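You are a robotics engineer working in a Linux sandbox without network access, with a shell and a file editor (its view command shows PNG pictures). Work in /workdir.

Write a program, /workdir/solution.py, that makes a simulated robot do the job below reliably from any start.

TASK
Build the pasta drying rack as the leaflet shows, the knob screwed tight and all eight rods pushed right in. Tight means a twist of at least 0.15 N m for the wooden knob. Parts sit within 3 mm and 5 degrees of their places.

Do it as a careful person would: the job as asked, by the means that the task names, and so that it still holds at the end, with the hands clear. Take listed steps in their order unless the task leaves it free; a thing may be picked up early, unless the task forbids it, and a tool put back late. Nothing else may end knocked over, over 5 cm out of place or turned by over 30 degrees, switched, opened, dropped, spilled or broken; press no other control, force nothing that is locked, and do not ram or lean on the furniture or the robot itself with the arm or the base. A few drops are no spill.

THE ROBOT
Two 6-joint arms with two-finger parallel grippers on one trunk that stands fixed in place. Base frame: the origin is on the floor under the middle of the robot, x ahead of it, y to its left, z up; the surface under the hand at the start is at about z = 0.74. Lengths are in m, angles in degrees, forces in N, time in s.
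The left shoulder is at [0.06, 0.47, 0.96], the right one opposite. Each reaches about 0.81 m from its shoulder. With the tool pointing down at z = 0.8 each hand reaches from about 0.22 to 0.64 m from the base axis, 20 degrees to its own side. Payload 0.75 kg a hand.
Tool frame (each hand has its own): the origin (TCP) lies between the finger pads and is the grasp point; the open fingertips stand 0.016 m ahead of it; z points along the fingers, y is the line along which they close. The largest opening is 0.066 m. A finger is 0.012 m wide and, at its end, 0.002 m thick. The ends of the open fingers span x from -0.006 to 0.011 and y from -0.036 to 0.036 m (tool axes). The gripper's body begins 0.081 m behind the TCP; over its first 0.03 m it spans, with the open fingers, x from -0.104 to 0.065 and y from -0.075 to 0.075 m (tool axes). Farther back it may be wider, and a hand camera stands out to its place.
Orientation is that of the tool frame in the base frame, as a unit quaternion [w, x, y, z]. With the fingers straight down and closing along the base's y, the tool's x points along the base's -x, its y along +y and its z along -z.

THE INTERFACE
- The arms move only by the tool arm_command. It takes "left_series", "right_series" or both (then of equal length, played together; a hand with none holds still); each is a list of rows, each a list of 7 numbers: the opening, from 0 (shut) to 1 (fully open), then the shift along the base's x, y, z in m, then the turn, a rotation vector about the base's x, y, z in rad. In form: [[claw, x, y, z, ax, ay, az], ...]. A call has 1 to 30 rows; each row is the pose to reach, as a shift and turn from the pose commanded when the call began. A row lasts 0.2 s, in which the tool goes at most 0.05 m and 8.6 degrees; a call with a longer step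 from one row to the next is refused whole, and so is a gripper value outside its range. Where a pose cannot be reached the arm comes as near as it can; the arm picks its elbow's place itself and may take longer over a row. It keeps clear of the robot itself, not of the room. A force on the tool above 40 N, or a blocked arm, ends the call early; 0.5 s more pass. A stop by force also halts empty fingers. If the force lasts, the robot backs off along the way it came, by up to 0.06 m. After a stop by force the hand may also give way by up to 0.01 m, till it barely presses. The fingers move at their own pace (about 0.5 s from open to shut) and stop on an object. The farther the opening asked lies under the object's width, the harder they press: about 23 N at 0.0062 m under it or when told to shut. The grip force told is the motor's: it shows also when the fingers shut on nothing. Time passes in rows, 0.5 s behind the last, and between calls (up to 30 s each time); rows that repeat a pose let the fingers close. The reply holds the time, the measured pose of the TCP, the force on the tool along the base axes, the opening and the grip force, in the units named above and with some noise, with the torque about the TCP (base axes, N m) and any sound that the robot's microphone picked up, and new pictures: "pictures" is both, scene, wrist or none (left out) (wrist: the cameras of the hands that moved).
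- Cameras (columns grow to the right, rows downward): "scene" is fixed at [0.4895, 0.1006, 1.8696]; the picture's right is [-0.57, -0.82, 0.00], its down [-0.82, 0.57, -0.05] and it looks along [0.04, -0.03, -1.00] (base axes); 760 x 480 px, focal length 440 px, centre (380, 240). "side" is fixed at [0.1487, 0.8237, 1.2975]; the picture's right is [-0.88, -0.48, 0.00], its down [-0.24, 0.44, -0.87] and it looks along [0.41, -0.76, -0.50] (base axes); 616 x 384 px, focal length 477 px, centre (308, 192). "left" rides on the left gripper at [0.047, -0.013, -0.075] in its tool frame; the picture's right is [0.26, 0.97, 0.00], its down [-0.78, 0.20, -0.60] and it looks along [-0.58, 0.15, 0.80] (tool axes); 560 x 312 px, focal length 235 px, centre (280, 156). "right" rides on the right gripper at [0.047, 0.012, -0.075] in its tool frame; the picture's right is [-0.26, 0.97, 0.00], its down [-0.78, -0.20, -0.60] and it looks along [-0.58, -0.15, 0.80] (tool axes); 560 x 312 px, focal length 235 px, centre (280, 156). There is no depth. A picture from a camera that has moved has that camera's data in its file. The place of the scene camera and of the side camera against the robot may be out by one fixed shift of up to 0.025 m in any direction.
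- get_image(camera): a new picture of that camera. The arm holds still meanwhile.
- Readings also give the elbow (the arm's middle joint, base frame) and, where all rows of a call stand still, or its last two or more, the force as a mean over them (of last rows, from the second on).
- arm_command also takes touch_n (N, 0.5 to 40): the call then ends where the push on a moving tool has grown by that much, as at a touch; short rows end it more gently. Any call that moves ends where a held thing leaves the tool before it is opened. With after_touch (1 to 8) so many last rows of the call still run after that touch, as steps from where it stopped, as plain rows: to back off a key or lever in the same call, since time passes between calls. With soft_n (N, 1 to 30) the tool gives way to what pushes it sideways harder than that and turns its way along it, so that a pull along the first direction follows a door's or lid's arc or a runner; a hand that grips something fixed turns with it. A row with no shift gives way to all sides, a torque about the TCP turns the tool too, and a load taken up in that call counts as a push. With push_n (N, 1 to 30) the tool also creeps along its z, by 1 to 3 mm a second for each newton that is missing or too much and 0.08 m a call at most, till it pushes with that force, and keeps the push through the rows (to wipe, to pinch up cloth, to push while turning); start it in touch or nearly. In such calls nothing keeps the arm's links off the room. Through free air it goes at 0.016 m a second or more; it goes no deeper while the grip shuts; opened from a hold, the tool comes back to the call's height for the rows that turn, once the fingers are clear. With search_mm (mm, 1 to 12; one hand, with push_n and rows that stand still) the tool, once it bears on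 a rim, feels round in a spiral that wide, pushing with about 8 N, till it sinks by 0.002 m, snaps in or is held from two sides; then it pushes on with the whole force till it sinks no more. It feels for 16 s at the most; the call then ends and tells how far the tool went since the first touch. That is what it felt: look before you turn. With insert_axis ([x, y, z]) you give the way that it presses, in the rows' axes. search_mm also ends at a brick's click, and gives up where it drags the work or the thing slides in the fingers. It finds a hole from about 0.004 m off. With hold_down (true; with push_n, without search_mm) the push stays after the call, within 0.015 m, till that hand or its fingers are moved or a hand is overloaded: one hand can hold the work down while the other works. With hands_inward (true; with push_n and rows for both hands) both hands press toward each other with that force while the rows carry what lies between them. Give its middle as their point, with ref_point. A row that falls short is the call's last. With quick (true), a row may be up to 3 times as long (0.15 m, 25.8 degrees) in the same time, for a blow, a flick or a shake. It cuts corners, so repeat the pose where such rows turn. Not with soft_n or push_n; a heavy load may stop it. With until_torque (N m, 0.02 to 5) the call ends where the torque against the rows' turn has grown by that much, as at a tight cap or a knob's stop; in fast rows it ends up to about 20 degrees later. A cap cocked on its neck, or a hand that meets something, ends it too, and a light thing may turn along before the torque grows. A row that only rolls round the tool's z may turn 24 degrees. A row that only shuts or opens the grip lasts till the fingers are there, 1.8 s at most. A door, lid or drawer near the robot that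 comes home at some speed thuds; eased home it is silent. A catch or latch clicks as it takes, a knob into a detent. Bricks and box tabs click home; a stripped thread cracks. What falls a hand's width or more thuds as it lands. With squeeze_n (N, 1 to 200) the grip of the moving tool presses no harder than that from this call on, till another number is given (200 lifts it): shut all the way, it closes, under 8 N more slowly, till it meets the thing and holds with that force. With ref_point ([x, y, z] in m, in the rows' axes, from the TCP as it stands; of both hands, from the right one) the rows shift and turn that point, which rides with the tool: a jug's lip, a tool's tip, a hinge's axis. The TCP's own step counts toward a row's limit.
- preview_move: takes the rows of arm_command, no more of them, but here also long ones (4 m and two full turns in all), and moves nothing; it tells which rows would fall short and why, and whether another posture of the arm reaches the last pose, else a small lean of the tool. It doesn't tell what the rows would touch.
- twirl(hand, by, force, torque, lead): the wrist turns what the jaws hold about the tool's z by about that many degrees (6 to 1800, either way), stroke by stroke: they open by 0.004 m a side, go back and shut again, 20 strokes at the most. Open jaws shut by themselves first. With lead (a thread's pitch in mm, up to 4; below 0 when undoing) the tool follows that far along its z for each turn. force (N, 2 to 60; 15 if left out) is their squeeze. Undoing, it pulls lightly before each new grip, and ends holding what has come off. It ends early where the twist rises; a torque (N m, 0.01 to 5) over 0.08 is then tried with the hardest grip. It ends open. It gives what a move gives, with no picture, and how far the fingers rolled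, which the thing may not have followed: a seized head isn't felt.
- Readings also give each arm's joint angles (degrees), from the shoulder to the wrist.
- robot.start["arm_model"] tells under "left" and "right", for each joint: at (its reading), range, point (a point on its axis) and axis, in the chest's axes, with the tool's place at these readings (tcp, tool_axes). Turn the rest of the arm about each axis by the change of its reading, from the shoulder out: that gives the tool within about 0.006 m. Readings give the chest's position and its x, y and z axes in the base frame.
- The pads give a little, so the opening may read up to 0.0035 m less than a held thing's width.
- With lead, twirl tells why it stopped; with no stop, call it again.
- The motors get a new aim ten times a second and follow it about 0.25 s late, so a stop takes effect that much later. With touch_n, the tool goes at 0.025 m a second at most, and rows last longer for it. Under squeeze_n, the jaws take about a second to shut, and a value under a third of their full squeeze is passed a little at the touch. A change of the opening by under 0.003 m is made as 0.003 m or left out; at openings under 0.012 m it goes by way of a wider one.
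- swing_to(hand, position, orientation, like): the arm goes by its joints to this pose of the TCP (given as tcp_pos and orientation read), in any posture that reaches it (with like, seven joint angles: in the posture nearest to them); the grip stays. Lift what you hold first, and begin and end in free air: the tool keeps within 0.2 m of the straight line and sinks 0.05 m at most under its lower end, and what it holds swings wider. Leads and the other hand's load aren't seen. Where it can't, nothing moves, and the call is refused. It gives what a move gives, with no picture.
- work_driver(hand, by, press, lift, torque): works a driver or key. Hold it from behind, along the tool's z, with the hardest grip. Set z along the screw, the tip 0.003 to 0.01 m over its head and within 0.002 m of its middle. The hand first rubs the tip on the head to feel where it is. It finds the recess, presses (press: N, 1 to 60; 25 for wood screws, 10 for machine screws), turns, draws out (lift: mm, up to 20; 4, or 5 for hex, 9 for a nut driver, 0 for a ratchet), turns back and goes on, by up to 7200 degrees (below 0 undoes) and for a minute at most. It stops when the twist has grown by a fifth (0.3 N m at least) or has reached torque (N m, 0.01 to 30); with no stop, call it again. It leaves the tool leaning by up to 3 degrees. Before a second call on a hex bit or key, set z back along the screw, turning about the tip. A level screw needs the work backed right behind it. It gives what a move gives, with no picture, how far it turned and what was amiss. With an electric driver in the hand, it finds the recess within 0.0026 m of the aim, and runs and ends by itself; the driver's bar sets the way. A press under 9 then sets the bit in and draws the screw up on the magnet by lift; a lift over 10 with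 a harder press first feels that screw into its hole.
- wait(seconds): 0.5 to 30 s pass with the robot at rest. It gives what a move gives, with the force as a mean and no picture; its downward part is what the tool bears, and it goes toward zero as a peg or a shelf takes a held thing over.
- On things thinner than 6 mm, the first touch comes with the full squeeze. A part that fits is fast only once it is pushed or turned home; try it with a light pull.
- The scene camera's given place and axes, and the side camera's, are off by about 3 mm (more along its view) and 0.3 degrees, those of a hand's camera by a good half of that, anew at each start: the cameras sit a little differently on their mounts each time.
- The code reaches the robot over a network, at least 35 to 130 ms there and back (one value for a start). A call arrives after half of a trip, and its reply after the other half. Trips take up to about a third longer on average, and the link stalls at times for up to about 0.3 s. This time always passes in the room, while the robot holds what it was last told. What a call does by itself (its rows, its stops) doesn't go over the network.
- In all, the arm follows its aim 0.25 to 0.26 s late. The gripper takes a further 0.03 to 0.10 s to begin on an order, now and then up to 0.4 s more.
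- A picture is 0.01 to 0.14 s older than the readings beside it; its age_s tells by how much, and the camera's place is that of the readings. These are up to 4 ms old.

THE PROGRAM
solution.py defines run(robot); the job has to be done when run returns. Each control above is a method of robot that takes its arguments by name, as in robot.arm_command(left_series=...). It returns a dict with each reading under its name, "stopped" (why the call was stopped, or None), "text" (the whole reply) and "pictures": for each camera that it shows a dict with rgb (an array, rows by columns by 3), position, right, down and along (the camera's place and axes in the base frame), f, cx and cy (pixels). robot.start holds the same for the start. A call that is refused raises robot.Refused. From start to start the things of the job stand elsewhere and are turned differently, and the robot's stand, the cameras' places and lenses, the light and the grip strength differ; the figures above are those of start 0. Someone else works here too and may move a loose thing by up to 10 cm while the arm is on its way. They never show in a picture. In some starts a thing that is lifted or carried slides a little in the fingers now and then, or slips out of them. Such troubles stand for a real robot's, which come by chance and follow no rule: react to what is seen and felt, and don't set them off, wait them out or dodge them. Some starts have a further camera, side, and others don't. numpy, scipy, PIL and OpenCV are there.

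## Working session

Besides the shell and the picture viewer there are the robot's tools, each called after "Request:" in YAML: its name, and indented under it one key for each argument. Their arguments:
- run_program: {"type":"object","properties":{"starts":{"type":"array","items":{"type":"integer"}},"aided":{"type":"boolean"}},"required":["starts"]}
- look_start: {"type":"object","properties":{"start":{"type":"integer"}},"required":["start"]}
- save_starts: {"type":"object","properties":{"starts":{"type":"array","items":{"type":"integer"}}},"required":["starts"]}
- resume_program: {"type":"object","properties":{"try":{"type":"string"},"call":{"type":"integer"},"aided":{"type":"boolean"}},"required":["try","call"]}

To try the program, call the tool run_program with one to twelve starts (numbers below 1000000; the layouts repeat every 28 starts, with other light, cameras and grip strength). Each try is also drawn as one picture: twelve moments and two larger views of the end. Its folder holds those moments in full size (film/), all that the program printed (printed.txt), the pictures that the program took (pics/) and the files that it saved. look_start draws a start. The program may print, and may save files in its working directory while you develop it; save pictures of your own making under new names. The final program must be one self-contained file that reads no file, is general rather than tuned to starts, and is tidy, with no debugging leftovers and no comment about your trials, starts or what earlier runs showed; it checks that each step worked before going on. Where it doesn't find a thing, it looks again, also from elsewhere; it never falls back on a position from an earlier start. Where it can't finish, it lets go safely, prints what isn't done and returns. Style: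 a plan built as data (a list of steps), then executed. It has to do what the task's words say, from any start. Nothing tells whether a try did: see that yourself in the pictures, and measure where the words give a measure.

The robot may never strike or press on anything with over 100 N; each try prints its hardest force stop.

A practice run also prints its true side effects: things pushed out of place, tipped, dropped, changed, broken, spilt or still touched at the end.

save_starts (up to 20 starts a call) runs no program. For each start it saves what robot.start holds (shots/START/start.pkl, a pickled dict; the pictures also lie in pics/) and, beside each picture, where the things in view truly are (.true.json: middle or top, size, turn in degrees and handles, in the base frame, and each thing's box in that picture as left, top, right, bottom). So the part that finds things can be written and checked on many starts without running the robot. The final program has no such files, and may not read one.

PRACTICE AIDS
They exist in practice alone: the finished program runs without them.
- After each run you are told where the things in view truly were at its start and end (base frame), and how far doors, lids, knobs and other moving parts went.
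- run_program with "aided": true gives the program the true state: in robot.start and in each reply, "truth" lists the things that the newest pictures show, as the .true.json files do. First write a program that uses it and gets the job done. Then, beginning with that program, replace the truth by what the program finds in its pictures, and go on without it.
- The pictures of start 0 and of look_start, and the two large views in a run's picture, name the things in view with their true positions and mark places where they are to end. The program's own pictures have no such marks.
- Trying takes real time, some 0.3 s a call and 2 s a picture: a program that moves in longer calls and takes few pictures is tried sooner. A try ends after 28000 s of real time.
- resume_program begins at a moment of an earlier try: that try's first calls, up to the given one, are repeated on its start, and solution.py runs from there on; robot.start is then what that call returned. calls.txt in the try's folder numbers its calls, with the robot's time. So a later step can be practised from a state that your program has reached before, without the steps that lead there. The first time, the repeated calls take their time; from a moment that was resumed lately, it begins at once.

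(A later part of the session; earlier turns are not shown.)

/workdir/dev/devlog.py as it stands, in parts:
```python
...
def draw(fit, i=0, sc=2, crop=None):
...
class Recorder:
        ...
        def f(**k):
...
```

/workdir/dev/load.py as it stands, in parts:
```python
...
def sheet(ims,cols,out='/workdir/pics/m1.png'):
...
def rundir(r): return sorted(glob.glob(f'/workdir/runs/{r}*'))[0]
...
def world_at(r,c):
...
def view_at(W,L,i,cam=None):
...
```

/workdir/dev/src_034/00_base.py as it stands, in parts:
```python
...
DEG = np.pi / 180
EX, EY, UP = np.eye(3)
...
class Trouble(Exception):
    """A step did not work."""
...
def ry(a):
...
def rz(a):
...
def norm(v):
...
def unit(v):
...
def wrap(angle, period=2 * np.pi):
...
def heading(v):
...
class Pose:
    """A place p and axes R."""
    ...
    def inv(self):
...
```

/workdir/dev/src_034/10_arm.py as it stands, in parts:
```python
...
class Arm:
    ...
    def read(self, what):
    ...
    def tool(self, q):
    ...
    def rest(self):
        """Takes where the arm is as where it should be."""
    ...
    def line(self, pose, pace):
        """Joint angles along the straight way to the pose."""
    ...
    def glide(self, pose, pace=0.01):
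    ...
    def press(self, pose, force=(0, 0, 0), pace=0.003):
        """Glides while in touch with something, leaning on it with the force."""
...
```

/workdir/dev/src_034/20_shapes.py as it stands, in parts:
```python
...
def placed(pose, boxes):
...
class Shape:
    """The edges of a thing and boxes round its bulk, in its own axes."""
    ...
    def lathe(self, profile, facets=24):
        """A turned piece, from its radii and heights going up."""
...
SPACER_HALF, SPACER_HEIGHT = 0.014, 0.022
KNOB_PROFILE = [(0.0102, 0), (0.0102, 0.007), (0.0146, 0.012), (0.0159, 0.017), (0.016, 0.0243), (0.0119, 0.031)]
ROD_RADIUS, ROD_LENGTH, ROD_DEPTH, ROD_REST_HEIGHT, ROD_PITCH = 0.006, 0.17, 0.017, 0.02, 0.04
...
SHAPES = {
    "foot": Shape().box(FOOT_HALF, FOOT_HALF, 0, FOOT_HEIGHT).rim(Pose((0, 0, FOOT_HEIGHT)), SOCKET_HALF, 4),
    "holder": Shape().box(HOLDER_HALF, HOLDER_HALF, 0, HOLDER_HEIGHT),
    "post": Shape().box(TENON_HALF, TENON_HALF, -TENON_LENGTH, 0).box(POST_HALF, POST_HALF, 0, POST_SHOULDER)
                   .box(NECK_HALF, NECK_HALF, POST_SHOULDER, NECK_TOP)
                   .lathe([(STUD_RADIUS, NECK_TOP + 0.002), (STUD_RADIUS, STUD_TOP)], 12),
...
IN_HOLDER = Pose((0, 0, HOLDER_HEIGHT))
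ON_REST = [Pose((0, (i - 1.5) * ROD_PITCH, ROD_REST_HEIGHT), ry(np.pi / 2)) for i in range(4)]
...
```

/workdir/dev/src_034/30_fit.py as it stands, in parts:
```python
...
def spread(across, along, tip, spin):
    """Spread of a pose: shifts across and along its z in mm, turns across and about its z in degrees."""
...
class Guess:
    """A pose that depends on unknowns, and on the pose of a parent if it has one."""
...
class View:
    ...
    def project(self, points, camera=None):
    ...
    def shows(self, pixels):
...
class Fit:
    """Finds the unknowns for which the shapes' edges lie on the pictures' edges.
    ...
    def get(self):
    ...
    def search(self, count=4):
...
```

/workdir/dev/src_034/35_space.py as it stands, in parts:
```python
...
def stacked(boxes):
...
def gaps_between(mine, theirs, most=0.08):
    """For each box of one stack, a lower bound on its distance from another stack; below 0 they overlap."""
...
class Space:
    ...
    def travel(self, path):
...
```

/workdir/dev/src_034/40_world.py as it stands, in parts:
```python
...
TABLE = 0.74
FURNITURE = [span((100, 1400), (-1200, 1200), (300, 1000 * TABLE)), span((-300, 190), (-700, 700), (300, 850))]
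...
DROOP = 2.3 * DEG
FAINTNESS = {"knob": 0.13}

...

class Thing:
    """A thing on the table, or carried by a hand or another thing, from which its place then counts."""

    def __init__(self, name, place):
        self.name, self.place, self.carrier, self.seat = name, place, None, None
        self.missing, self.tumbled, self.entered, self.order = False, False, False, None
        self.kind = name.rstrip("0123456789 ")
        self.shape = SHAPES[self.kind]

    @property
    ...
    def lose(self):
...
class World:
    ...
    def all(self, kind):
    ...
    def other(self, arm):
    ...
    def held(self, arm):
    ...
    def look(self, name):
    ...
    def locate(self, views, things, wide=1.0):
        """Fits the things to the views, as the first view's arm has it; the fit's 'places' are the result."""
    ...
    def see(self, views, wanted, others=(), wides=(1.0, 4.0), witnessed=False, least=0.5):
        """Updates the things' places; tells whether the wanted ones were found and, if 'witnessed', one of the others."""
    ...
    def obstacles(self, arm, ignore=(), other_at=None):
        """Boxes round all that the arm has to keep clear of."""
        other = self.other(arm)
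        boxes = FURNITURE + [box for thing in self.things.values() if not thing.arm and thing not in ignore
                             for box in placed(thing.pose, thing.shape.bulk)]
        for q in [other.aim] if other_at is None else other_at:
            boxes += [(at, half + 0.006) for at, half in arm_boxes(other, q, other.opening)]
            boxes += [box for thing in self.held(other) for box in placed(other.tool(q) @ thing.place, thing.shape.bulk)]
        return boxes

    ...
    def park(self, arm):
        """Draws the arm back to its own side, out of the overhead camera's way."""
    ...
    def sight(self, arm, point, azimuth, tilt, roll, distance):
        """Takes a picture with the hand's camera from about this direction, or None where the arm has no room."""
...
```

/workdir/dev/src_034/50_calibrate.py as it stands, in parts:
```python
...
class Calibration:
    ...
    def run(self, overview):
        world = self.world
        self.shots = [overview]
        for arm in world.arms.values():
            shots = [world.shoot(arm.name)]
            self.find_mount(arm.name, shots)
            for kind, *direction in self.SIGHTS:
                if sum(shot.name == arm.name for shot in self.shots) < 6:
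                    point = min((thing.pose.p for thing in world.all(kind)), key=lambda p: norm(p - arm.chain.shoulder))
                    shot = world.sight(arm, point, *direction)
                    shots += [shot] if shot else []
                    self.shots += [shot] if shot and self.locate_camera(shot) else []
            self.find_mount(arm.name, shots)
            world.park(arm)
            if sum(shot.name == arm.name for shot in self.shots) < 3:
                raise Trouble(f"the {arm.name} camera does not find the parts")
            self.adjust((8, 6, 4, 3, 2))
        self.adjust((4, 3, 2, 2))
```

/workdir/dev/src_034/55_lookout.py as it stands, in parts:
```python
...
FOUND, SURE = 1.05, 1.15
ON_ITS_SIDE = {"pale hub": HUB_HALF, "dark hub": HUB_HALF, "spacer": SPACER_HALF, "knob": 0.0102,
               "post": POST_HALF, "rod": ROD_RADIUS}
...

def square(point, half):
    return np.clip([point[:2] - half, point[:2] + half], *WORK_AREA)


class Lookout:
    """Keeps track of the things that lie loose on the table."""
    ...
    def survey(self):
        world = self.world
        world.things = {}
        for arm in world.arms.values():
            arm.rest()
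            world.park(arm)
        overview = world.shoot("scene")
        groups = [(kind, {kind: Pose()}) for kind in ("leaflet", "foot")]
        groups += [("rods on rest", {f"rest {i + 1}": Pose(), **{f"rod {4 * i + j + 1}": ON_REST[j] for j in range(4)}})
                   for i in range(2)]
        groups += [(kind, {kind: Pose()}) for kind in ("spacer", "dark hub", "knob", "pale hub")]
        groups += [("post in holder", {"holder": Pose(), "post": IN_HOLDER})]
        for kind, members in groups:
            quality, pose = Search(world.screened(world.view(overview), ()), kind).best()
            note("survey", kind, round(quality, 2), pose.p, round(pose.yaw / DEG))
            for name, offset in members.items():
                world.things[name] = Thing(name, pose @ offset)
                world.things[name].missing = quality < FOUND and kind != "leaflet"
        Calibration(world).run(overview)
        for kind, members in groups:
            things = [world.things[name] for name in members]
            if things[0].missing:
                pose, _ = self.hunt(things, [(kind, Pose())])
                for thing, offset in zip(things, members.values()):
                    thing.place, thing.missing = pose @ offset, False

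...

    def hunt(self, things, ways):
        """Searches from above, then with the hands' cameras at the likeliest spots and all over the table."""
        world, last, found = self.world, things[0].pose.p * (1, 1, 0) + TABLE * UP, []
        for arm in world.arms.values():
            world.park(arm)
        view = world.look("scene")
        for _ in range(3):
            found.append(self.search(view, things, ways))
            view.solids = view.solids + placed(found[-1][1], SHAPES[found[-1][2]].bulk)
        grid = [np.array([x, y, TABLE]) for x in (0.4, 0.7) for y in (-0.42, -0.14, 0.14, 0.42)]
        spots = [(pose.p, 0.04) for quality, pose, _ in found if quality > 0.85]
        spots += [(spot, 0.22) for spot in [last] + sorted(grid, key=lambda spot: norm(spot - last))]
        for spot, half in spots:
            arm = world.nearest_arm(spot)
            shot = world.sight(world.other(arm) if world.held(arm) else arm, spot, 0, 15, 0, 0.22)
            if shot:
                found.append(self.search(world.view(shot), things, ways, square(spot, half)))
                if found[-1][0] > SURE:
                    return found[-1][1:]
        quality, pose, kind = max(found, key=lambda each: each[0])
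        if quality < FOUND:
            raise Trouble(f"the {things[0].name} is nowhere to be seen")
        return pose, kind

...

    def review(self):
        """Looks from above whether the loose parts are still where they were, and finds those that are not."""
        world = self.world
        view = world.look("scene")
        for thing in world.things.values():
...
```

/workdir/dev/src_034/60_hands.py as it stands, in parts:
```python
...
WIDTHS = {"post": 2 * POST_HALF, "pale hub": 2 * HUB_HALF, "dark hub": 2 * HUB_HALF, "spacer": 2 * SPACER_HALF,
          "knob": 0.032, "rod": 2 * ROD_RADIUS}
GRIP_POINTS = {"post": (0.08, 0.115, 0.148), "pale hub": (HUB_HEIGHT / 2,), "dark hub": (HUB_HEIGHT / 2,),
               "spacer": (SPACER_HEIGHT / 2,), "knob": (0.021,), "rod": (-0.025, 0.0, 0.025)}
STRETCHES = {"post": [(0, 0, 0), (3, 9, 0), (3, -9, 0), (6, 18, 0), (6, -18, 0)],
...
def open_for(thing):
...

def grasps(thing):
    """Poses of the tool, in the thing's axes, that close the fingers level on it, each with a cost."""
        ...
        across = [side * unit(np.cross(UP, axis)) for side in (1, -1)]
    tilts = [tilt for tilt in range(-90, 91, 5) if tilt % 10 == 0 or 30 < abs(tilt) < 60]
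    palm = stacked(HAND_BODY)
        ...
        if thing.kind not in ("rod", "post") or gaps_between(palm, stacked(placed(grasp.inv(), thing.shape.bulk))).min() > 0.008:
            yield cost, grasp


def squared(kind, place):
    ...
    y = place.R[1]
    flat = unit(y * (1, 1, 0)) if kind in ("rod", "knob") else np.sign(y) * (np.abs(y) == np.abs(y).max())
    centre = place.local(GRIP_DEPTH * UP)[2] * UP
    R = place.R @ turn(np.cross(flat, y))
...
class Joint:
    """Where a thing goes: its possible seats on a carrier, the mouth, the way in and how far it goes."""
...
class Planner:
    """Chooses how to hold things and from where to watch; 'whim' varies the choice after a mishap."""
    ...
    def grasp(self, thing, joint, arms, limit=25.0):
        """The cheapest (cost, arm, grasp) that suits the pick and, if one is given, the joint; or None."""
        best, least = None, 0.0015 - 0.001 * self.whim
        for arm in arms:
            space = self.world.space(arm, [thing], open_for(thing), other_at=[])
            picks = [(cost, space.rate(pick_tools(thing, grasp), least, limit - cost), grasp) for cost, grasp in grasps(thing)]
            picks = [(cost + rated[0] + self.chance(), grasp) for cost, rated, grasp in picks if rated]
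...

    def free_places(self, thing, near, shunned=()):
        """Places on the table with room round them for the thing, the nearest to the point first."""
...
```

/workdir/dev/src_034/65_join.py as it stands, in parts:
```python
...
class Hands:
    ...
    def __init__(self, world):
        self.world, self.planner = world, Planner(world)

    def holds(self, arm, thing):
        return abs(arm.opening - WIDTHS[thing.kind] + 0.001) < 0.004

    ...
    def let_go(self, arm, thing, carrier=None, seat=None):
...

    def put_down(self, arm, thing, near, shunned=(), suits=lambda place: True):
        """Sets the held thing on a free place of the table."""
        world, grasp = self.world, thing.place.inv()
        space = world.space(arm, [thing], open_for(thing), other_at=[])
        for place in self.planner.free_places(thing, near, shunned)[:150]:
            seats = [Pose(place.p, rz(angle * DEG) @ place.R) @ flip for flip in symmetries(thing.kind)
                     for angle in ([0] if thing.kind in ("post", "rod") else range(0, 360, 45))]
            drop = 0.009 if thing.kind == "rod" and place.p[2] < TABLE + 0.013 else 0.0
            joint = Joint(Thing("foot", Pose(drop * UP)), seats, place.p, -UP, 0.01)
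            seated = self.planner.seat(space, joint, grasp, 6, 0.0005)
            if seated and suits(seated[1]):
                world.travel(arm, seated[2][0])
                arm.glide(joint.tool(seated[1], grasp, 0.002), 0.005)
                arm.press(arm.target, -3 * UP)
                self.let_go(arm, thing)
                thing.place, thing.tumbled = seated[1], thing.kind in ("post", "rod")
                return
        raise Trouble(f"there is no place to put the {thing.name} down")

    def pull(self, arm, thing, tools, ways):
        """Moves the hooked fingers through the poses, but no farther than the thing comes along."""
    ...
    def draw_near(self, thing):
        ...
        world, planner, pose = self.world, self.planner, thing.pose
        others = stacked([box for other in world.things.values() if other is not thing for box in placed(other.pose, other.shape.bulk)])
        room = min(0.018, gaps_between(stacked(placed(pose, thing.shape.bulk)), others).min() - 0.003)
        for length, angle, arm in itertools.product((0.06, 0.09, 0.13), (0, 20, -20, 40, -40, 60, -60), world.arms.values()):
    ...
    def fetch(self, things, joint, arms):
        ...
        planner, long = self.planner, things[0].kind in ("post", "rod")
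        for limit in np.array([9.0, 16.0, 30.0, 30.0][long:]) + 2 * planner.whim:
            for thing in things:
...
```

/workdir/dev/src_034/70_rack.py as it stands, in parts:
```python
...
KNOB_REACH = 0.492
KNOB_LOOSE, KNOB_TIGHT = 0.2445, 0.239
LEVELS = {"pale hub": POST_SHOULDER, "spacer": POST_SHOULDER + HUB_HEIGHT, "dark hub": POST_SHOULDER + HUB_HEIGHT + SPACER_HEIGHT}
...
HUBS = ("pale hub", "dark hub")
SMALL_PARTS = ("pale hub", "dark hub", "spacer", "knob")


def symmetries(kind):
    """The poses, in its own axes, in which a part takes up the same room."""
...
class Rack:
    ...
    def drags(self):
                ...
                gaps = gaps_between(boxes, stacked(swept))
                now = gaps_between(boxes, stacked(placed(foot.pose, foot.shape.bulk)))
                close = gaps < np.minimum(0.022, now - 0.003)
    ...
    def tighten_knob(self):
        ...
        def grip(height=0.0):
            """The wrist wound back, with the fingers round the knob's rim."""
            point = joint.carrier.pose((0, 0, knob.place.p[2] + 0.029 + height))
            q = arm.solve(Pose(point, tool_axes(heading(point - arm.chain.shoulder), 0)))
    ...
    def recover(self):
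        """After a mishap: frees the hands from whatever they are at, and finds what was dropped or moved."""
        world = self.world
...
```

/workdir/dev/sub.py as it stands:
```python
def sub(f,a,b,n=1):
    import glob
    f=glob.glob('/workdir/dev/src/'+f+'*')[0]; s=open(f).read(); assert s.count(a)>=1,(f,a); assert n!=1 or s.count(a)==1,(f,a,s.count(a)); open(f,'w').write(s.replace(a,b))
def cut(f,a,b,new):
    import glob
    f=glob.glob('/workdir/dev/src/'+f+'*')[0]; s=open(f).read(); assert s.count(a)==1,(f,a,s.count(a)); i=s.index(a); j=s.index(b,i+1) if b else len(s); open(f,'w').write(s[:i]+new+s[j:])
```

View /workdir/pics/m1.png

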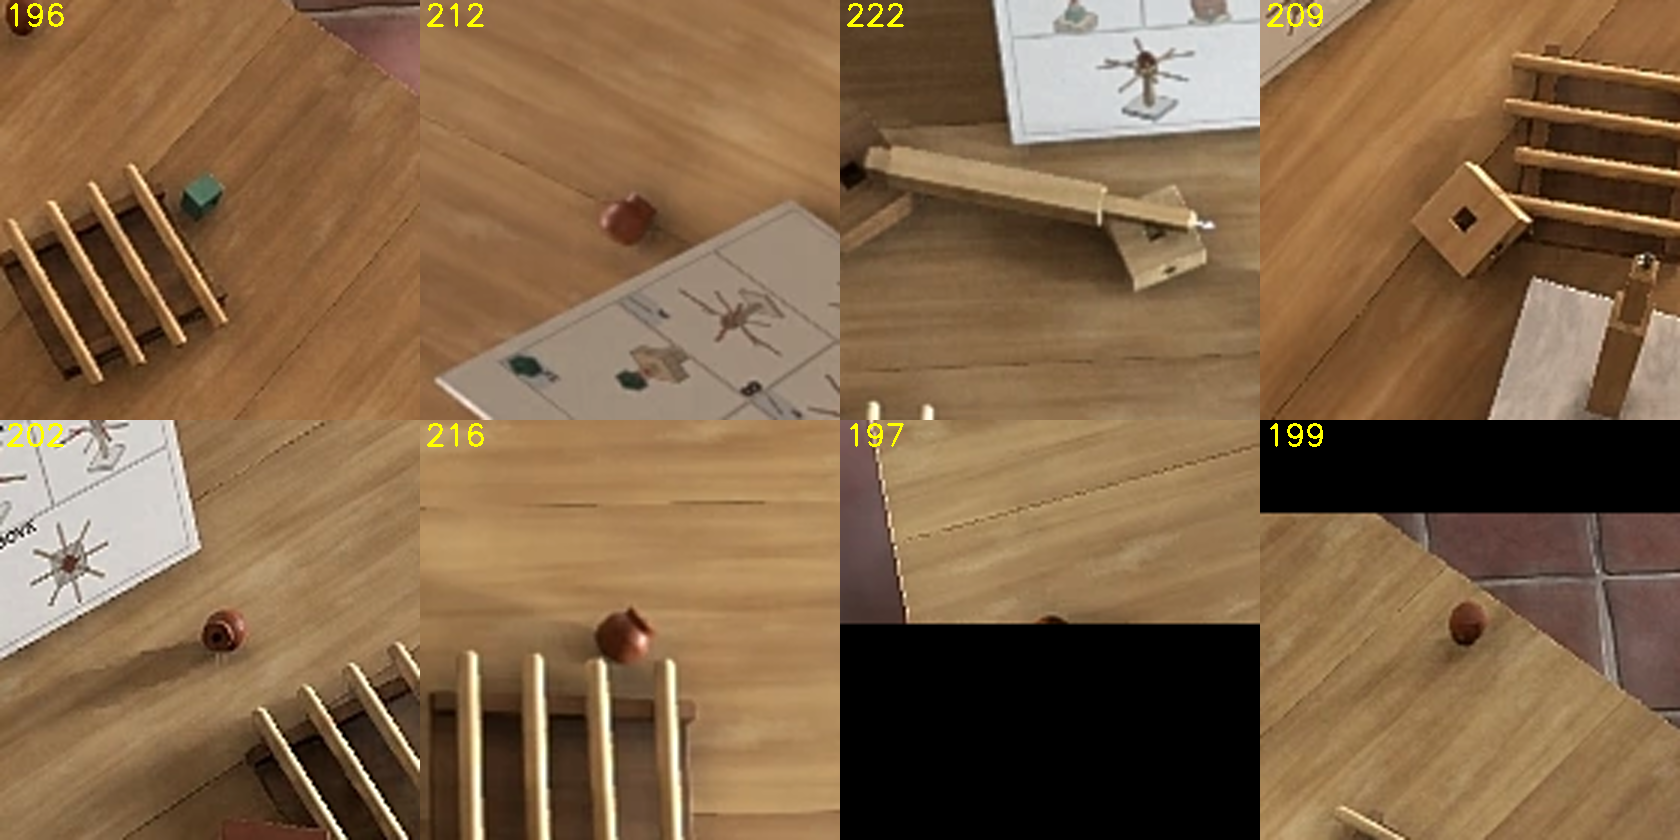

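```bash
cd /workdir; for s in 209 222 202 216 212 196 199; do echo == $s; n=$(grep -n DROPPED runs/034_start$s/notes.txt | tail -1 | cut -d: -f1); tail -n +$n runs/034_start$s/notes.txt | grep "search\|DROPPED" | head -8 | sed 's/np.float64//g' | cut -c1-210; done
```

```text
== 209
[159] DROPPED pale hub [0.53 0.05 0.79] ([0.502, 0.071, 0.765], 78.0, 28)
[168] search scene [('pale hub', (0.92), [0.506, 0.076, 0.74]), ('pale hub', (0.72), [0.541, -0.201, 0.77])]
[168] search scene [('pale hub', (0.89), [0.474, 0.01, 0.754]), ('pale hub', (0.72), [0.541, -0.201, 0.77])]
[168] search scene [('pale hub', (0.88), [0.425, -0.018, 0.754]), ('pale hub', (0.73), [0.546, -0.22, 0.77])]
[170] search right [('pale hub', (0.77), [0.404, -0.02, 0.754]), ('pale hub', (0.53), [0.453, -0.062, 0.784])]
[172] search left [('pale hub', (0.82), [0.359, 0.028, 0.74]), ('pale hub', (0.65), [0.53, -0.006, 0.77])]
[174] search left [('pale hub', (0.68), [0.564, 0.055, 0.74]), ('pale hub', (0.52), [0.801, 0.323, 0.77])]
[176] search right [('pale hub', (0.87), [0.483, -0.081, 0.754]), ('pale hub', (0.59), [0.446, -0.137, 0.784])]
== 222
[92] DROPPED post [0.68 0.25 0.83] ([0.652, 0.099, 0.779], 124.0, 92)
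[101] search scene [('post', (1.4), [0.699, 0.215, 0.752]), ('post in holder', (1.03), [0.477, 0.491, 0.74])]
[101] search scene [('post', (0.74), [0.594, -0.579, 0.752]), ('post in holder', (1.02), [0.483, 0.491, 0.74])]
[101] search scene [('post', (0.73), [0.595, -0.58, 0.752]), ('post in holder', (0.8), [0.725, 0.112, 0.74])]
[103] search left [('post', (0.6), [0.72, 0.24, 0.752]), ('post in holder', (0.95), [0.737, 0.221, 0.74])]
[105] search left [('post', (0.46), [0.527, 0.455, 0.752]), ('post in holder', (0.6), [0.471, 0.476, 0.74])]
[107] search left [('post', (0.7), [0.617, 0.398, 0.752]), ('post in holder', (0.83), [0.897, 0.183, 0.74])]
[109] search left [('post', (0.64), [0.908, 0.062, 0.752]), ('post in holder', (0.88), [0.839, 0.041, 0.74])]
== 202
[335] DROPPED knob [ 0.67 -0.46  0.8 ] ([0.62, -0.288, 0.758], -109.0, 124)
[346] search scene [('knob', (1.36), [0.611, -0.282, 0.74]), ('knob', (1.47), [0.623, -0.296, 0.75])]
[346] search scene [('knob', (0.66), [0.708, 0.089, 0.74]), ('knob', (0.79), [0.411, -0.044, 0.774])]
[346] search scene [('knob', (0.66), [0.708, 0.089, 0.74]), ('knob', (0.76), [0.414, -0.039, 0.774])]
[348] search right [('knob', (1.11), [0.61, -0.285, 0.74]), ('knob', (1.21), [0.597, -0.294, 0.75])]
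== 216
[397] DROPPED knob [ 0.66 -0.29  0.78] ([0.64, -0.26, 0.758], 117.0, 124)
[408] search scene [('knob', (1.32), [0.649, -0.255, 0.74]), ('knob', (1.32), [0.634, -0.262, 0.75])]
[408] search scene [('knob', (0.67), [0.421, 0.065, 0.764]), ('knob', (0.75), [0.405, 0.061, 0.774])]
[408] search scene [('knob', (0.65), [0.73, 0.305, 0.74]), ('knob', (0.72), [0.372, 0.159, 0.774])]
[410] search right [('knob', (1.28), [0.644, -0.256, 0.74]), ('knob', (1.39), [0.665, -0.251, 0.75])]
== 212
[336] DROPPED knob [ 0.73 -0.23  0.77] ([0.738, -0.231, 0.756], -163.0, 74)
[346] search scene [('knob', (1.37), [0.746, -0.225, 0.74]), ('knob', (1.36), [0.731, -0.222, 0.75])]
[346] search scene [('knob', (0.73), [0.242, 0.13, 0.764]), ('knob', (0.78), [0.335, -0.138, 0.75])]
[346] search scene [('knob', (0.73), [0.242, 0.13, 0.764]), ('knob', (0.75), [0.413, -0.126, 0.75])]
[349] search right [('knob', (1.26), [0.746, -0.226, 0.74]), ('knob', (1.36), [0.733, -0.225, 0.75])]
== 196
[233] DROPPED spacer [ 0.54 -0.34  0.8 ] ([0.525, -0.329, 0.754], 170.0, 90)
[243] search scene [('spacer', (1.29), [0.526, -0.331, 0.74]), ('spacer', (1.62), [0.537, -0.329, 0.754])]
[243] search scene [('spacer', (0.86), [0.77, -0.367, 0.74]), ('spacer', (0.75), [0.547, 0.331, 0.768])]
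[243] search scene [('spacer', (0.83), [0.77, -0.366, 0.74]), ('spacer', (0.75), [0.547, 0.331, 0.768])]
[245] search right [('spacer', (1.33), [0.529, -0.329, 0.74]), ('spacer', (1.59), [0.534, -0.332, 0.754])]
== 199
[401] DROPPED knob [ 0.7  -0.5   0.79] ([0.674, -0.602, 0.755], 121.0, 0)
[412] search scene [('knob', (1.55), [0.679, -0.6, 0.74]), ('knob', (1.62), [0.692, -0.617, 0.75])]
[412] search scene [('knob', (0.67), [0.422, -0.068, 0.764]), ('knob', (0.74), [0.947, -0.335, 0.75])]
[412] search scene [('knob', (0.67), [0.422, -0.068, 0.764]), ('knob', (0.73), [0.263, -0.071, 0.774])]
[414] search right [('knob', (0.54), [0.678, -0.601, 0.74]), ('knob', (0.59), [0.664, -0.605, 0.75])]
[416] search right [('knob', (1.49), [0.678, -0.599, 0.74]), ('knob', (1.58), [0.665, -0.608, 0.75])]
[556] search scene [('knob', (0.59), [0.424, 0.185, 0.754]), ('knob', (0.75), [0.946, -0.335, 0.75])]
[556] search scene [('knob', (0.59), [0.424, 0.185, 0.754]), ('knob', (0.71), [0.316, -0.124, 0.774])]
```

```bash
cd /workdir/dev; cat > ed4.py <<'E'
from sub import *
sub('20','KNOB_PROFILE = [(0.0102, 0), (0.0102, 0.007), (0.0146, 0.012), (0.0159, 0.017), (0.016, 0.0243), (0.0119, 0.031)]',
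 'KNOB_PROFILE = [(0.012, 0), (0.011, 0.006), (0.016, 0.012), (0.016, 0.023), (0.012, 0.029)]')
sub('70','0.2445, 0.239','0.2452, 0.239')
sub('70','knob.place.p[2] + 0.029 + height','knob.place.p[2] + 0.028 + height')
sub('60','"knob": (0.021,)','"knob": (0.0195,)')
E
python3 ed4.py; cd ..; cat > dev/t41.py <<'E'
exec(open('/workdir/dev/load.py').read())
def note(*a): pass
D=pickle.load(open('/tmp/knobs.pkl','rb'))
def sc(sh):
    S=[];M=[]
    for s,i,v,P in D:
        g=Guess(P,spread(3,2,0.3,0)); f=Fit([(v,Guess(v.camera),[('k',sh,g)])]).search()
        S.append(f.score); M.append(f.match['k'])
    print(np.round(M,2)); return [float(x) for x in (round(np.mean(S),1),round(np.mean(M),3),round(min(M),2))]
sh=Shape().lathe(KNOB_PROFILE); print(sc(sh))
waist=(np.abs(sh.edges[:,0,2]-.006)<1e-6)&(np.abs(sh.edges[:,1,2]-.006)<1e-6)
sh.sharp[waist]=False; print(sc(sh))
sh.edges,sh.sharp=sh.edges[~waist],sh.sharp[~waist]; print(sc(sh))
E
OMP_NUM_THREADS=1 python3 dev/t41.py
```

```text
[0.66 0.69 0.76 0.79 0.84 0.76 0.65 0.71 0.73 0.62 0.61 0.69 0.64 0.68 0.68 0.74 0.83 0.78 0.62 0.64 0.63 0.71 0.72 0.79 0.75 0.78 0.74 0.67 0.7  0.69 0.69 0.66 0.71 0.79 0.75 0.85]
[55.3, 0.715, 0.61]
[0.66 0.76 0.78 0.83 0.88 0.78 0.66 0.69 0.73 0.61 0.62 0.69 0.64 0.67 0.67 0.78 0.83 0.76 0.62 0.64 0.63 0.74 0.75 0.83 0.73 0.77 0.74 0.69 0.68 0.69 0.68 0.66 0.71 0.79 0.79 0.88]
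[53.9, 0.724, 0.61]
[0.73 0.79 0.81 0.87 0.92 0.78 0.7  0.71 0.76 0.63 0.66 0.69 0.69 0.73 0.74 0.81 0.83 0.77 0.62 0.67 0.65 0.79 0.79 0.87 0.77 0.79 0.75 0.65 0.71 0.71 0.68 0.68 0.72 0.81 0.81 0.91]
[54.2, 0.749, 0.62]
```

```bash
cd /workdir/dev; cat > ed5.py <<'E'
from sub import *
sub('40','FAINTNESS = {"knob": 0.13}','FAINTNESS = {"knob": 0.08}')
cut('55','ON_ITS_SIDE = {','def square(','''RESTING_TILTS = {"foot": (0,), "post": (90,), "rod": (90,), "knob": (0, 74, 90, 124, 180)}
SMALL_PARTS = ("pale hub", "dark hub", "spacer", "knob")


def restings(kind):
    """The ways in which a thing can lie on a level top, the most upright first."""
    turns = [ry(tilt * DEG) for tilt in RESTING_TILTS.get(kind, (0, 90))]
    return [Pose(-(SHAPES[kind].edges[:, 0] @ R[2]).min() * UP, R) for R in turns]


''')
sub('70','SMALL_PARTS = ("pale hub", "dark hub", "spacer", "knob")\n','')
sub('55','''                pose, _ = self.hunt(things, [(kind, Pose())])
''','''                quality, pose, _ = self.hunt(things, [(kind, Pose())])[0]
                if quality < FOUND:
                    raise Trouble(f"the {kind} is nowhere to be seen")
''')
cut('55','    def hunt(self','    def review(','''    def sights(self, spot, azimuths, distance):
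        """Views of the spot from these sides, as far as a free hand has room for them."""
        world = self.world
        arms = sorted(world.arms.values(), key=lambda arm: (bool(world.held(arm)), norm(arm.chain.shoulder - spot)))
        for arm, azimuth in itertools.product(arms, azimuths):
            shot = not world.held(arm) and world.sight(arm, spot, azimuth, 15, 0, distance)
            if shot:
                yield world.view(shot)

    def hunt(self, things, ways):
        """Searches from above, then with the hands' cameras; gives the likeliest finds, the best first."""
        world, last, found = self.world, things[0].pose.p * (1, 1, 0) + TABLE * UP, []
        for arm in world.arms.values():
            world.park(arm)
        view = world.look("scene")
        for _ in range(3):
            found.append(self.search(view, things, ways))
            view.solids = view.solids + placed(found[-1][1], SHAPES[found[-1][2]].bulk)
        grid = [np.array([x, y, TABLE]) for x in (0.4, 0.7) for y in (-0.42, -0.14, 0.14, 0.42)]
        spots = [(pose.p, 0.04) for quality, pose, _ in found if quality > 0.85]
        spots += [(spot, 0.22) for spot in [last] + sorted(grid, key=lambda spot: norm(spot - last))]
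        for spot, half in spots:
            for view in itertools.islice(self.sights(spot, (0, -30, 30), 0.22), 1):
                found.append(self.search(view, things, ways, square(spot, half)))
                if found[-1][0] > SURE:
                    return found[-1:]
        return sorted(found, key=lambda each: -each[0])[:4]

    def scrutinise(self, thing):
        """Finds out from two sides how a fallen part lies, perhaps leaning on something; tells whether it is there."""
        world, size = self.world, max(half.max() for _, half in thing.shape.bulk)
        middle = np.mean([at.p for at, _ in placed(thing.pose, thing.shape.bulk)], 0)
        views = list(itertools.islice(self.sights(middle, (-35, 35, 0), 0.09 + 1.5 * size), 2))
        places = [thing.place] + [self.search(view, [thing], [(thing.kind, resting)], square(thing.pose.p, 0.02 + size))[1]
                                  for view in views for resting in restings(thing.kind)]
        for wide, count in ((6, 4), (4, 2), (2, 1)) * bool(views):
            fits = []
            for thing.place in places:
                fits.append(world.locate(views, [thing], wide))
            places = [fit.places[thing] for fit in sorted(fits, key=lambda fit: -fit.score)[:count]]
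            note("scrutinise", wide, [(round(fit.score), round(fit.match.get(thing.name, 0), 2), round(fit.places[thing].lean / DEG), round(heading(fit.places[thing].R[:, 2]) / DEG)) for fit in fits])
        thing.place = places[0]
        note("scrutinised", thing.name, len(views), thing.pose(thing.shape.bulk[0][0].p).round(3).tolist(), round(thing.pose.lean / DEG), truth_of(world, thing.name))
        return bool(views) and world.see(views, [thing], wides=(1,), least=0.6)

    def retrieve(self, thing):
        """Finds a thing that was moved or has fallen."""
        things, ways, yaw = [thing], [(thing.kind, resting) for resting in restings(thing.kind)[:2]], thing.pose.yaw
        if thing.kind == "post":
            things, ways = things + self.world.all("holder"), ways + [("post in holder", Pose())]
        for quality, pose, kind in self.hunt(things, ways):
            thing.place, thing.tumbled = pose, kind not in ("foot", "post in holder")
            if kind in (*SMALL_PARTS, "post") and self.scrutinise(thing) or quality > FOUND:
                break
        else:
            raise Trouble(f"the {thing.name} is nowhere to be seen")
        if kind == "post in holder":
            things[1].place, thing.place = pose, pose @ IN_HOLDER
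        if kind == "foot":
            thing.place = pose @ Pose(R=rz(yaw - pose.yaw - wrap(yaw - pose.yaw, np.pi / 2)))
        thing.missing = False

''')
cut('60','def grasps(thing):','    tilts = [','''def grasps(thing, anyhow=False):
    """Poses of the tool, in the thing's axes, that close the fingers level on it, each with a cost.

    With 'anyhow' they may also close on its ends, which serves to move it.
    """
    pose, axis = thing.pose, thing.pose.R[:, 2]
    if thing.kind in ("rod", "knob"):
        step = 15 if anyhow or abs(axis[2]) > 0.9 else 180
        across = [rz(heading(axis) + angle * DEG)[:, 1] for angle in range(0, 360, step)]
    else:
        across = [side * line for side in (1, -1) for line in pose.R.T[:2 + anyhow] if abs(line[2]) < 0.5]
''')
sub('60','            yield cost, grasp\n','            yield cost + 8 * abs(square_on @ axis), grasp\n')
sub('60','''    flat = unit(y * (1, 1, 0)) if kind in ("rod", "knob") else np.sign(y) * (np.abs(y) == np.abs(y).max())
''','''    if kind in ("rod", "knob"):
        flat = unit(y * (1, 1, 0)) if abs(y[2]) < 0.35 else y
    else:
        flat = np.sign(y) * (np.abs(y) == np.abs(y).max())
''')
sub('60','''        best, least = None, 0.0015 - 0.001 * self.whim
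''','''        best, least = None, 0.0015 - 0.001 * self.whim
        choices = list(grasps(thing, joint is None and thing.kind in ("spacer", "knob")))
''')
sub('60','for cost, grasp in grasps(thing)]','for cost, grasp in choices]')
cut('60','    def free_places(self',None,'''    def free_places(self, thing, resting, near, shunned):
        """Places on the table with room round them for the thing to lie so, the nearest to the point first."""
        world = self.world
        others = [other for other in world.things.values() if other is not thing and not other.arm]
        boxes = stacked([*shunned, *FURNITURE[1:], *bulk_of(others)])
        low, high = sorted(rest.pose.p[1] for rest in world.all("rest"))
        places = [Pose((x, y, TABLE), rz(self.random.uniform(-np.pi, np.pi))) @ resting
                  for x in np.arange(0.28, 0.66, 0.025) for y in np.arange(low - 0.15, high + 0.15, 0.025)]
        places = [place for place in places if gaps_between(stacked(placed(place, thing.shape.bulk)), boxes).min() > 0.055]
        slots = [rest.pose @ at for rest in world.all("rest") for at in ON_REST if thing.kind == "rod"]
        slots = [slot for slot in slots if all(norm(rod.pose.p - slot.p) > 0.03 for rod in world.all("rod"))]
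        return slots + sorted(places, key=lambda place: norm(place.p - near))

    def set_downs(self, arm, thing, near, shunned):
        """Ways (joint, seat, joint angles) to set the held thing on the table, the most upright and nearest first."""
        space, grasp = self.world.space(arm, [thing], open_for(thing), other_at=[]), thing.place.inv()
        for resting in restings(thing.kind):
            count = 0
            for place in self.free_places(thing, resting, near, shunned)[:200]:
                seats = [Pose(place.p, rz(angle * DEG) @ place.R) @ flip for flip in symmetries(thing.kind)
                         for angle in ([0] if resting.lean else [0, 45])]
                drop = 0.009 if thing.kind == "rod" and place.p[2] < TABLE + 0.013 else 0.0
                joint = Joint(Thing("foot", Pose(drop * UP)), seats, place.p, -UP, 0.01)
                seated = count < 25 and self.seat(space, joint, grasp, 6, 0.0005)
                if seated:
                    count += 1
                    yield joint, *seated[1:]
''')
sub('40','''class Thing:
''','''def bulk_of(things):
    return [box for thing in things for box in placed(thing.pose, thing.shape.bulk)]


class Thing:
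''')
sub('40','''        boxes = FURNITURE + [box for thing in self.things.values() if not thing.arm and thing not in ignore
                             for box in placed(thing.pose, thing.shape.bulk)]
''','''        boxes = FURNITURE + bulk_of(thing for thing in self.things.values() if not thing.arm and thing not in ignore)
''')
sub('65','others = stacked([box for other in world.things.values() if other is not thing for box in placed(other.pose, other.shape.bulk)])',
  'others = stacked(bulk_of(other for other in world.things.values() if other is not thing))')
sub('65','gaps_between(stacked(placed(pose, thing.shape.bulk)), others)','gaps_between(stacked(bulk_of([thing])), others)')
sub('70','stacked(placed(foot.pose, foot.shape.bulk))','stacked(bulk_of([foot]))')
sub('55','for at, _ in placed(thing.pose, thing.shape.bulk)]','for at, _ in bulk_of([thing])]')
cut('65','    def put_down(self','    def pull(self','''    def put_down(self, arm, thing, near, shunned=(), suits=lambda place: True):
        """Sets the held thing on a free place of the table, one that suits if there is any."""
        ways, others = itertools.tee(self.planner.set_downs(arm, thing, near, shunned))
        way = next((way for way in ways if suits(way[1])), None) or next(others, None)
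        if way is None:
            raise Trouble(f"there is no place to put the {thing.name} down")
        joint, seat, chain = way
        note("put down", thing.name, seat.p, round(seat.lean / DEG), truth_of(self.world, thing.name))
        self.world.travel(arm, chain[0])
        arm.glide(joint.tool(seat, thing.place.inv(), 0.002), 0.005)
        arm.press(arm.target, -3 * UP)
        self.let_go(arm, thing)
        thing.place, thing.tumbled = seat, thing.tumbled or seat.lean > 0.1
        if thing.tumbled and thing.kind in SMALL_PARTS:
            thing.missing = not self.lookout.scrutinise(thing)
            if thing.missing:
                raise Trouble(f"the {thing.name} did not stay where it was put")

''')
sub('65','self.world, self.planner = world, Planner(world)','self.world, self.planner, self.lookout = world, Planner(world), Lookout(world)')
sub('65','return abs(arm.opening - WIDTHS[thing.kind] + 0.001) < 0.004','return 0.68 * WIDTHS[thing.kind] < arm.opening < WIDTHS[thing.kind] + 0.004')
sub('65','[9.0, 16.0, 30.0, 30.0][long:]','[9.0, 16.0, 30.0, 30.0, 30.0][long:]')
sub('70','''        for arm in world.arms.values():
            world.park(arm)
        self.lookout.review()

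    def withdraw''','''        for arm in world.arms.values():
            for thing in world.held(arm):
                if self.hands.planner.whim == 3 and thing.kind != "post":
                    thing.tumbled = True
                    self.hands.put_down(arm, thing, thing.pose.p)
            world.park(arm)
        self.lookout.review()

    def withdraw''')
sub('70','''"""After a mishap: frees the hands from whatever they are at, and finds what was dropped or moved."""''',
'''"""After a mishap: frees the hands, puts down what keeps failing, and finds what was dropped or moved."""''')
E
python3 ed5.py; cd ..; cat > dev/t42.py <<'E'
exec(open('/workdir/dev/load.py').read())
import re
def keep_fit(*a): pass
def note(*a):
    if a[0].startswith('scrut'): print(*a)
def truth_of(*a): return None
ims=[]
for s,name,calls in ((202,'knob',(346,348)),(216,'knob',(408,410)),(212,'knob',(346,349)),(199,'knob',(412,416)),(196,'spacer',(243,245)),(222,'post',(101,103)),(209,'pale hub',(168,170,172,174))):
    r=f'034_start{s}'; d=rundir(r); txt=open(d+'/notes.txt').read(); ST=pickle.load(open(d+'/states.pkl','rb'))
    m=list(re.finditer(r'\[(\d+)\] DROPPED.*(\(\[.*)',txt))[-1]
    W,L=world_at(r,max(k for k in ST if k<int(m[1]))); T=W.things[name]; T.lose(); T.tumbled=True
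    vs=[view_at(W,L,i) for i in calls]; K=Lookout(W); t=time.time()
    T.place=K.search(vs[0],[T],[(name,x) for x in restings(name)[:2]])[1]
    vs=[v for v in vs if v.shows(v.project(T.pose.p))][::-1]
    K.sights=lambda *a: iter(vs)
    print(s,m[2],len(vs)); print(K.scrutinise(T),round(time.time()-t))
    f=W.locate(vs,[T],1); ims+=[draw(f,k,4,(400,400)) for k in range(len(vs))][:2]
sheet(ims,5)
E
OMP_NUM_THREADS=1 timeout 570 python3 dev/t42.py
```

```text
202 ([0.62, -0.288, 0.758], -109.0, 124) 2
scrutinise 6 [(28, 0.6, 8, -112), (24, 0.55, 8, -98), (24, 0.58, 72, 143), (14, 0.47, 94, 16), (34, 0.71, 123, -74), (19, 0.47, 167, -20), (20, 0.5, 10, 28), (18, 0.49, 73, 176), (18, 0.54, 87, 44), (36, 0.73, 123, -74), (20, 0.5, 168, 36)]
scrutinise 4 [(36, 0.73, 123, -73), (34, 0.71, 123, -74), (26, 0.57, 8, -104), (24, 0.57, 73, 143)]
scrutinise 2 [(35, 0.72, 123, -74), (35, 0.71, 123, -74)]
scrutinised knob 2 [0.611, -0.286, 0.755] 123 None
True 12
216 ([0.64, -0.26, 0.758], 117.0, 124) 2
scrutinise 6 [(25, 0.58, 12, 116), (33, 0.66, 10, -163), (20, 0.53, 67, 122), (27, 0.63, 91, 146), (35, 0.76, 125, 127), (21, 0.5, 168, -51), (28, 0.59, 10, 103), (27, 0.59, 67, 127), (16, 0.49, 79, 121), (17, 0.48, 127, -58), (23, 0.51, 171, -27)]
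scrutinise 4 [(35, 0.76, 125, 127), (29, 0.61, 8, -172), (28, 0.61, 10, 93), (28, 0.59, 63, 128)]
scrutinise 2 [(34, 0.76, 125, 127), (29, 0.61, 9, -169)]
scrutinised knob 2 [0.652, -0.259, 0.753] 125 None
True 12
212 ([0.738, -0.231, 0.756], -163.0, 74) 2
scrutinise 6 [(21, 0.53, 8, 156), (21, 0.53, 15, 52), (14, 0.42, 72, 164), (27, 0.69, 74, -7), (16, 0.43, 129, -3), (21, 0.53, 171, -118), (20, 0.48, 2, 162), (13, 0.44, 75, 180), (16, 0.48, 90, 175), (12, 0.41, 122, -24), (14, 0.41, 171, -1)]
scrutinise 4 [(32, 0.74, 74, -7), (23, 0.53, 171, -117), (22, 0.53, 19, 42), (23, 0.53, 9, 155)]
scrutinise 2 [(33, 0.74, 74, -7), (24, 0.55, 9, 155)]
scrutinised knob 2 [0.747, -0.229, 0.756] 74 None
True 12
199 ([0.674, -0.602, 0.755], 121.0, 0) 2
scrutinise 6 [(36, 0.74, 1, -87), (31, 0.68, 0, -107), (21, 0.56, 83, 168), (10, 0.45, 97, 56), (23, 0.57, 116, -44), (22, 0.56, 179, -72), (37, 0.73, 2, -123), (29, 0.62, 66, 136), (17, 0.51, 91, 127), (24, 0.56, 118, -57), (24, 0.59, 179, -81)]
scrutinise 4 [(34, 0.72, 1, -79), (34, 0.69, 0, -69), (33, 0.69, 1, -110), (28, 0.6, 62, 135)]
scrutinise 2 [(33, 0.7, 1, -81), (33, 0.7, 1, -84)]
scrutinised knob 2 [0.683, -0.605, 0.749] 1 None
True 11
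196 ([0.525, -0.329, 0.754], 170.0, 90) 2
scrutinise 6 [(37, 0.68, 90, 169), (22, 0.49, 7, 22), (37, 0.68, 90, 169), (20, 0.48, 6, 9), (37, 0.68, 90, 169)]
scrutinise 4 [(37, 0.68, 90, 169), (37, 0.68, 90, 169), (37, 0.68, 90, 169), (22, 0.49, 8, 27)]
scrutinise 2 [(37, 0.68, 90, 169), (38, 0.69, 90, 169)]
scrutinised spacer 2 [0.526, -0.329, 0.749] 90 None
True 6
222 ([0.652, 0.099, 0.779], 124.0, 92) 2
scrutinise 6 [(129, 0.62, 87, 77), (76, 0.52, 85, 79), (127, 0.61, 87, 77)]
scrutinise 4 [(131, 0.61, 87, 77), (131, 0.62, 87, 77), (76, 0.51, 85, 79)]
scrutinise 2 [(131, 0.62, 87, 77), (130, 0.61, 87, 77)]
scrutinised post 2 [0.641, 0.045, 0.775] 87 None
True 6
209 ([0.502, 0.071, 0.765], 78.0, 28) 2
scrutinise 6 [(13, 0.4, 4, 49), (24, 0.39, 7, 132), (16, 0.38, 91, -64), (42, 0.52, 2, 34), (22, 0.39, 86, 119)]
scrutinise 4 [(46, 0.52, 0, 53), (32, 0.46, 2, 178), (29, 0.43, 86, 118), (15, 0.37, 91, -65)]
scrutinise 2 [(45, 0.51, 1, 48), (25, 0.41, 1, 47)]
scrutinised pale hub 2 [0.431, -0.04, 0.794] 1 None
False 9
```

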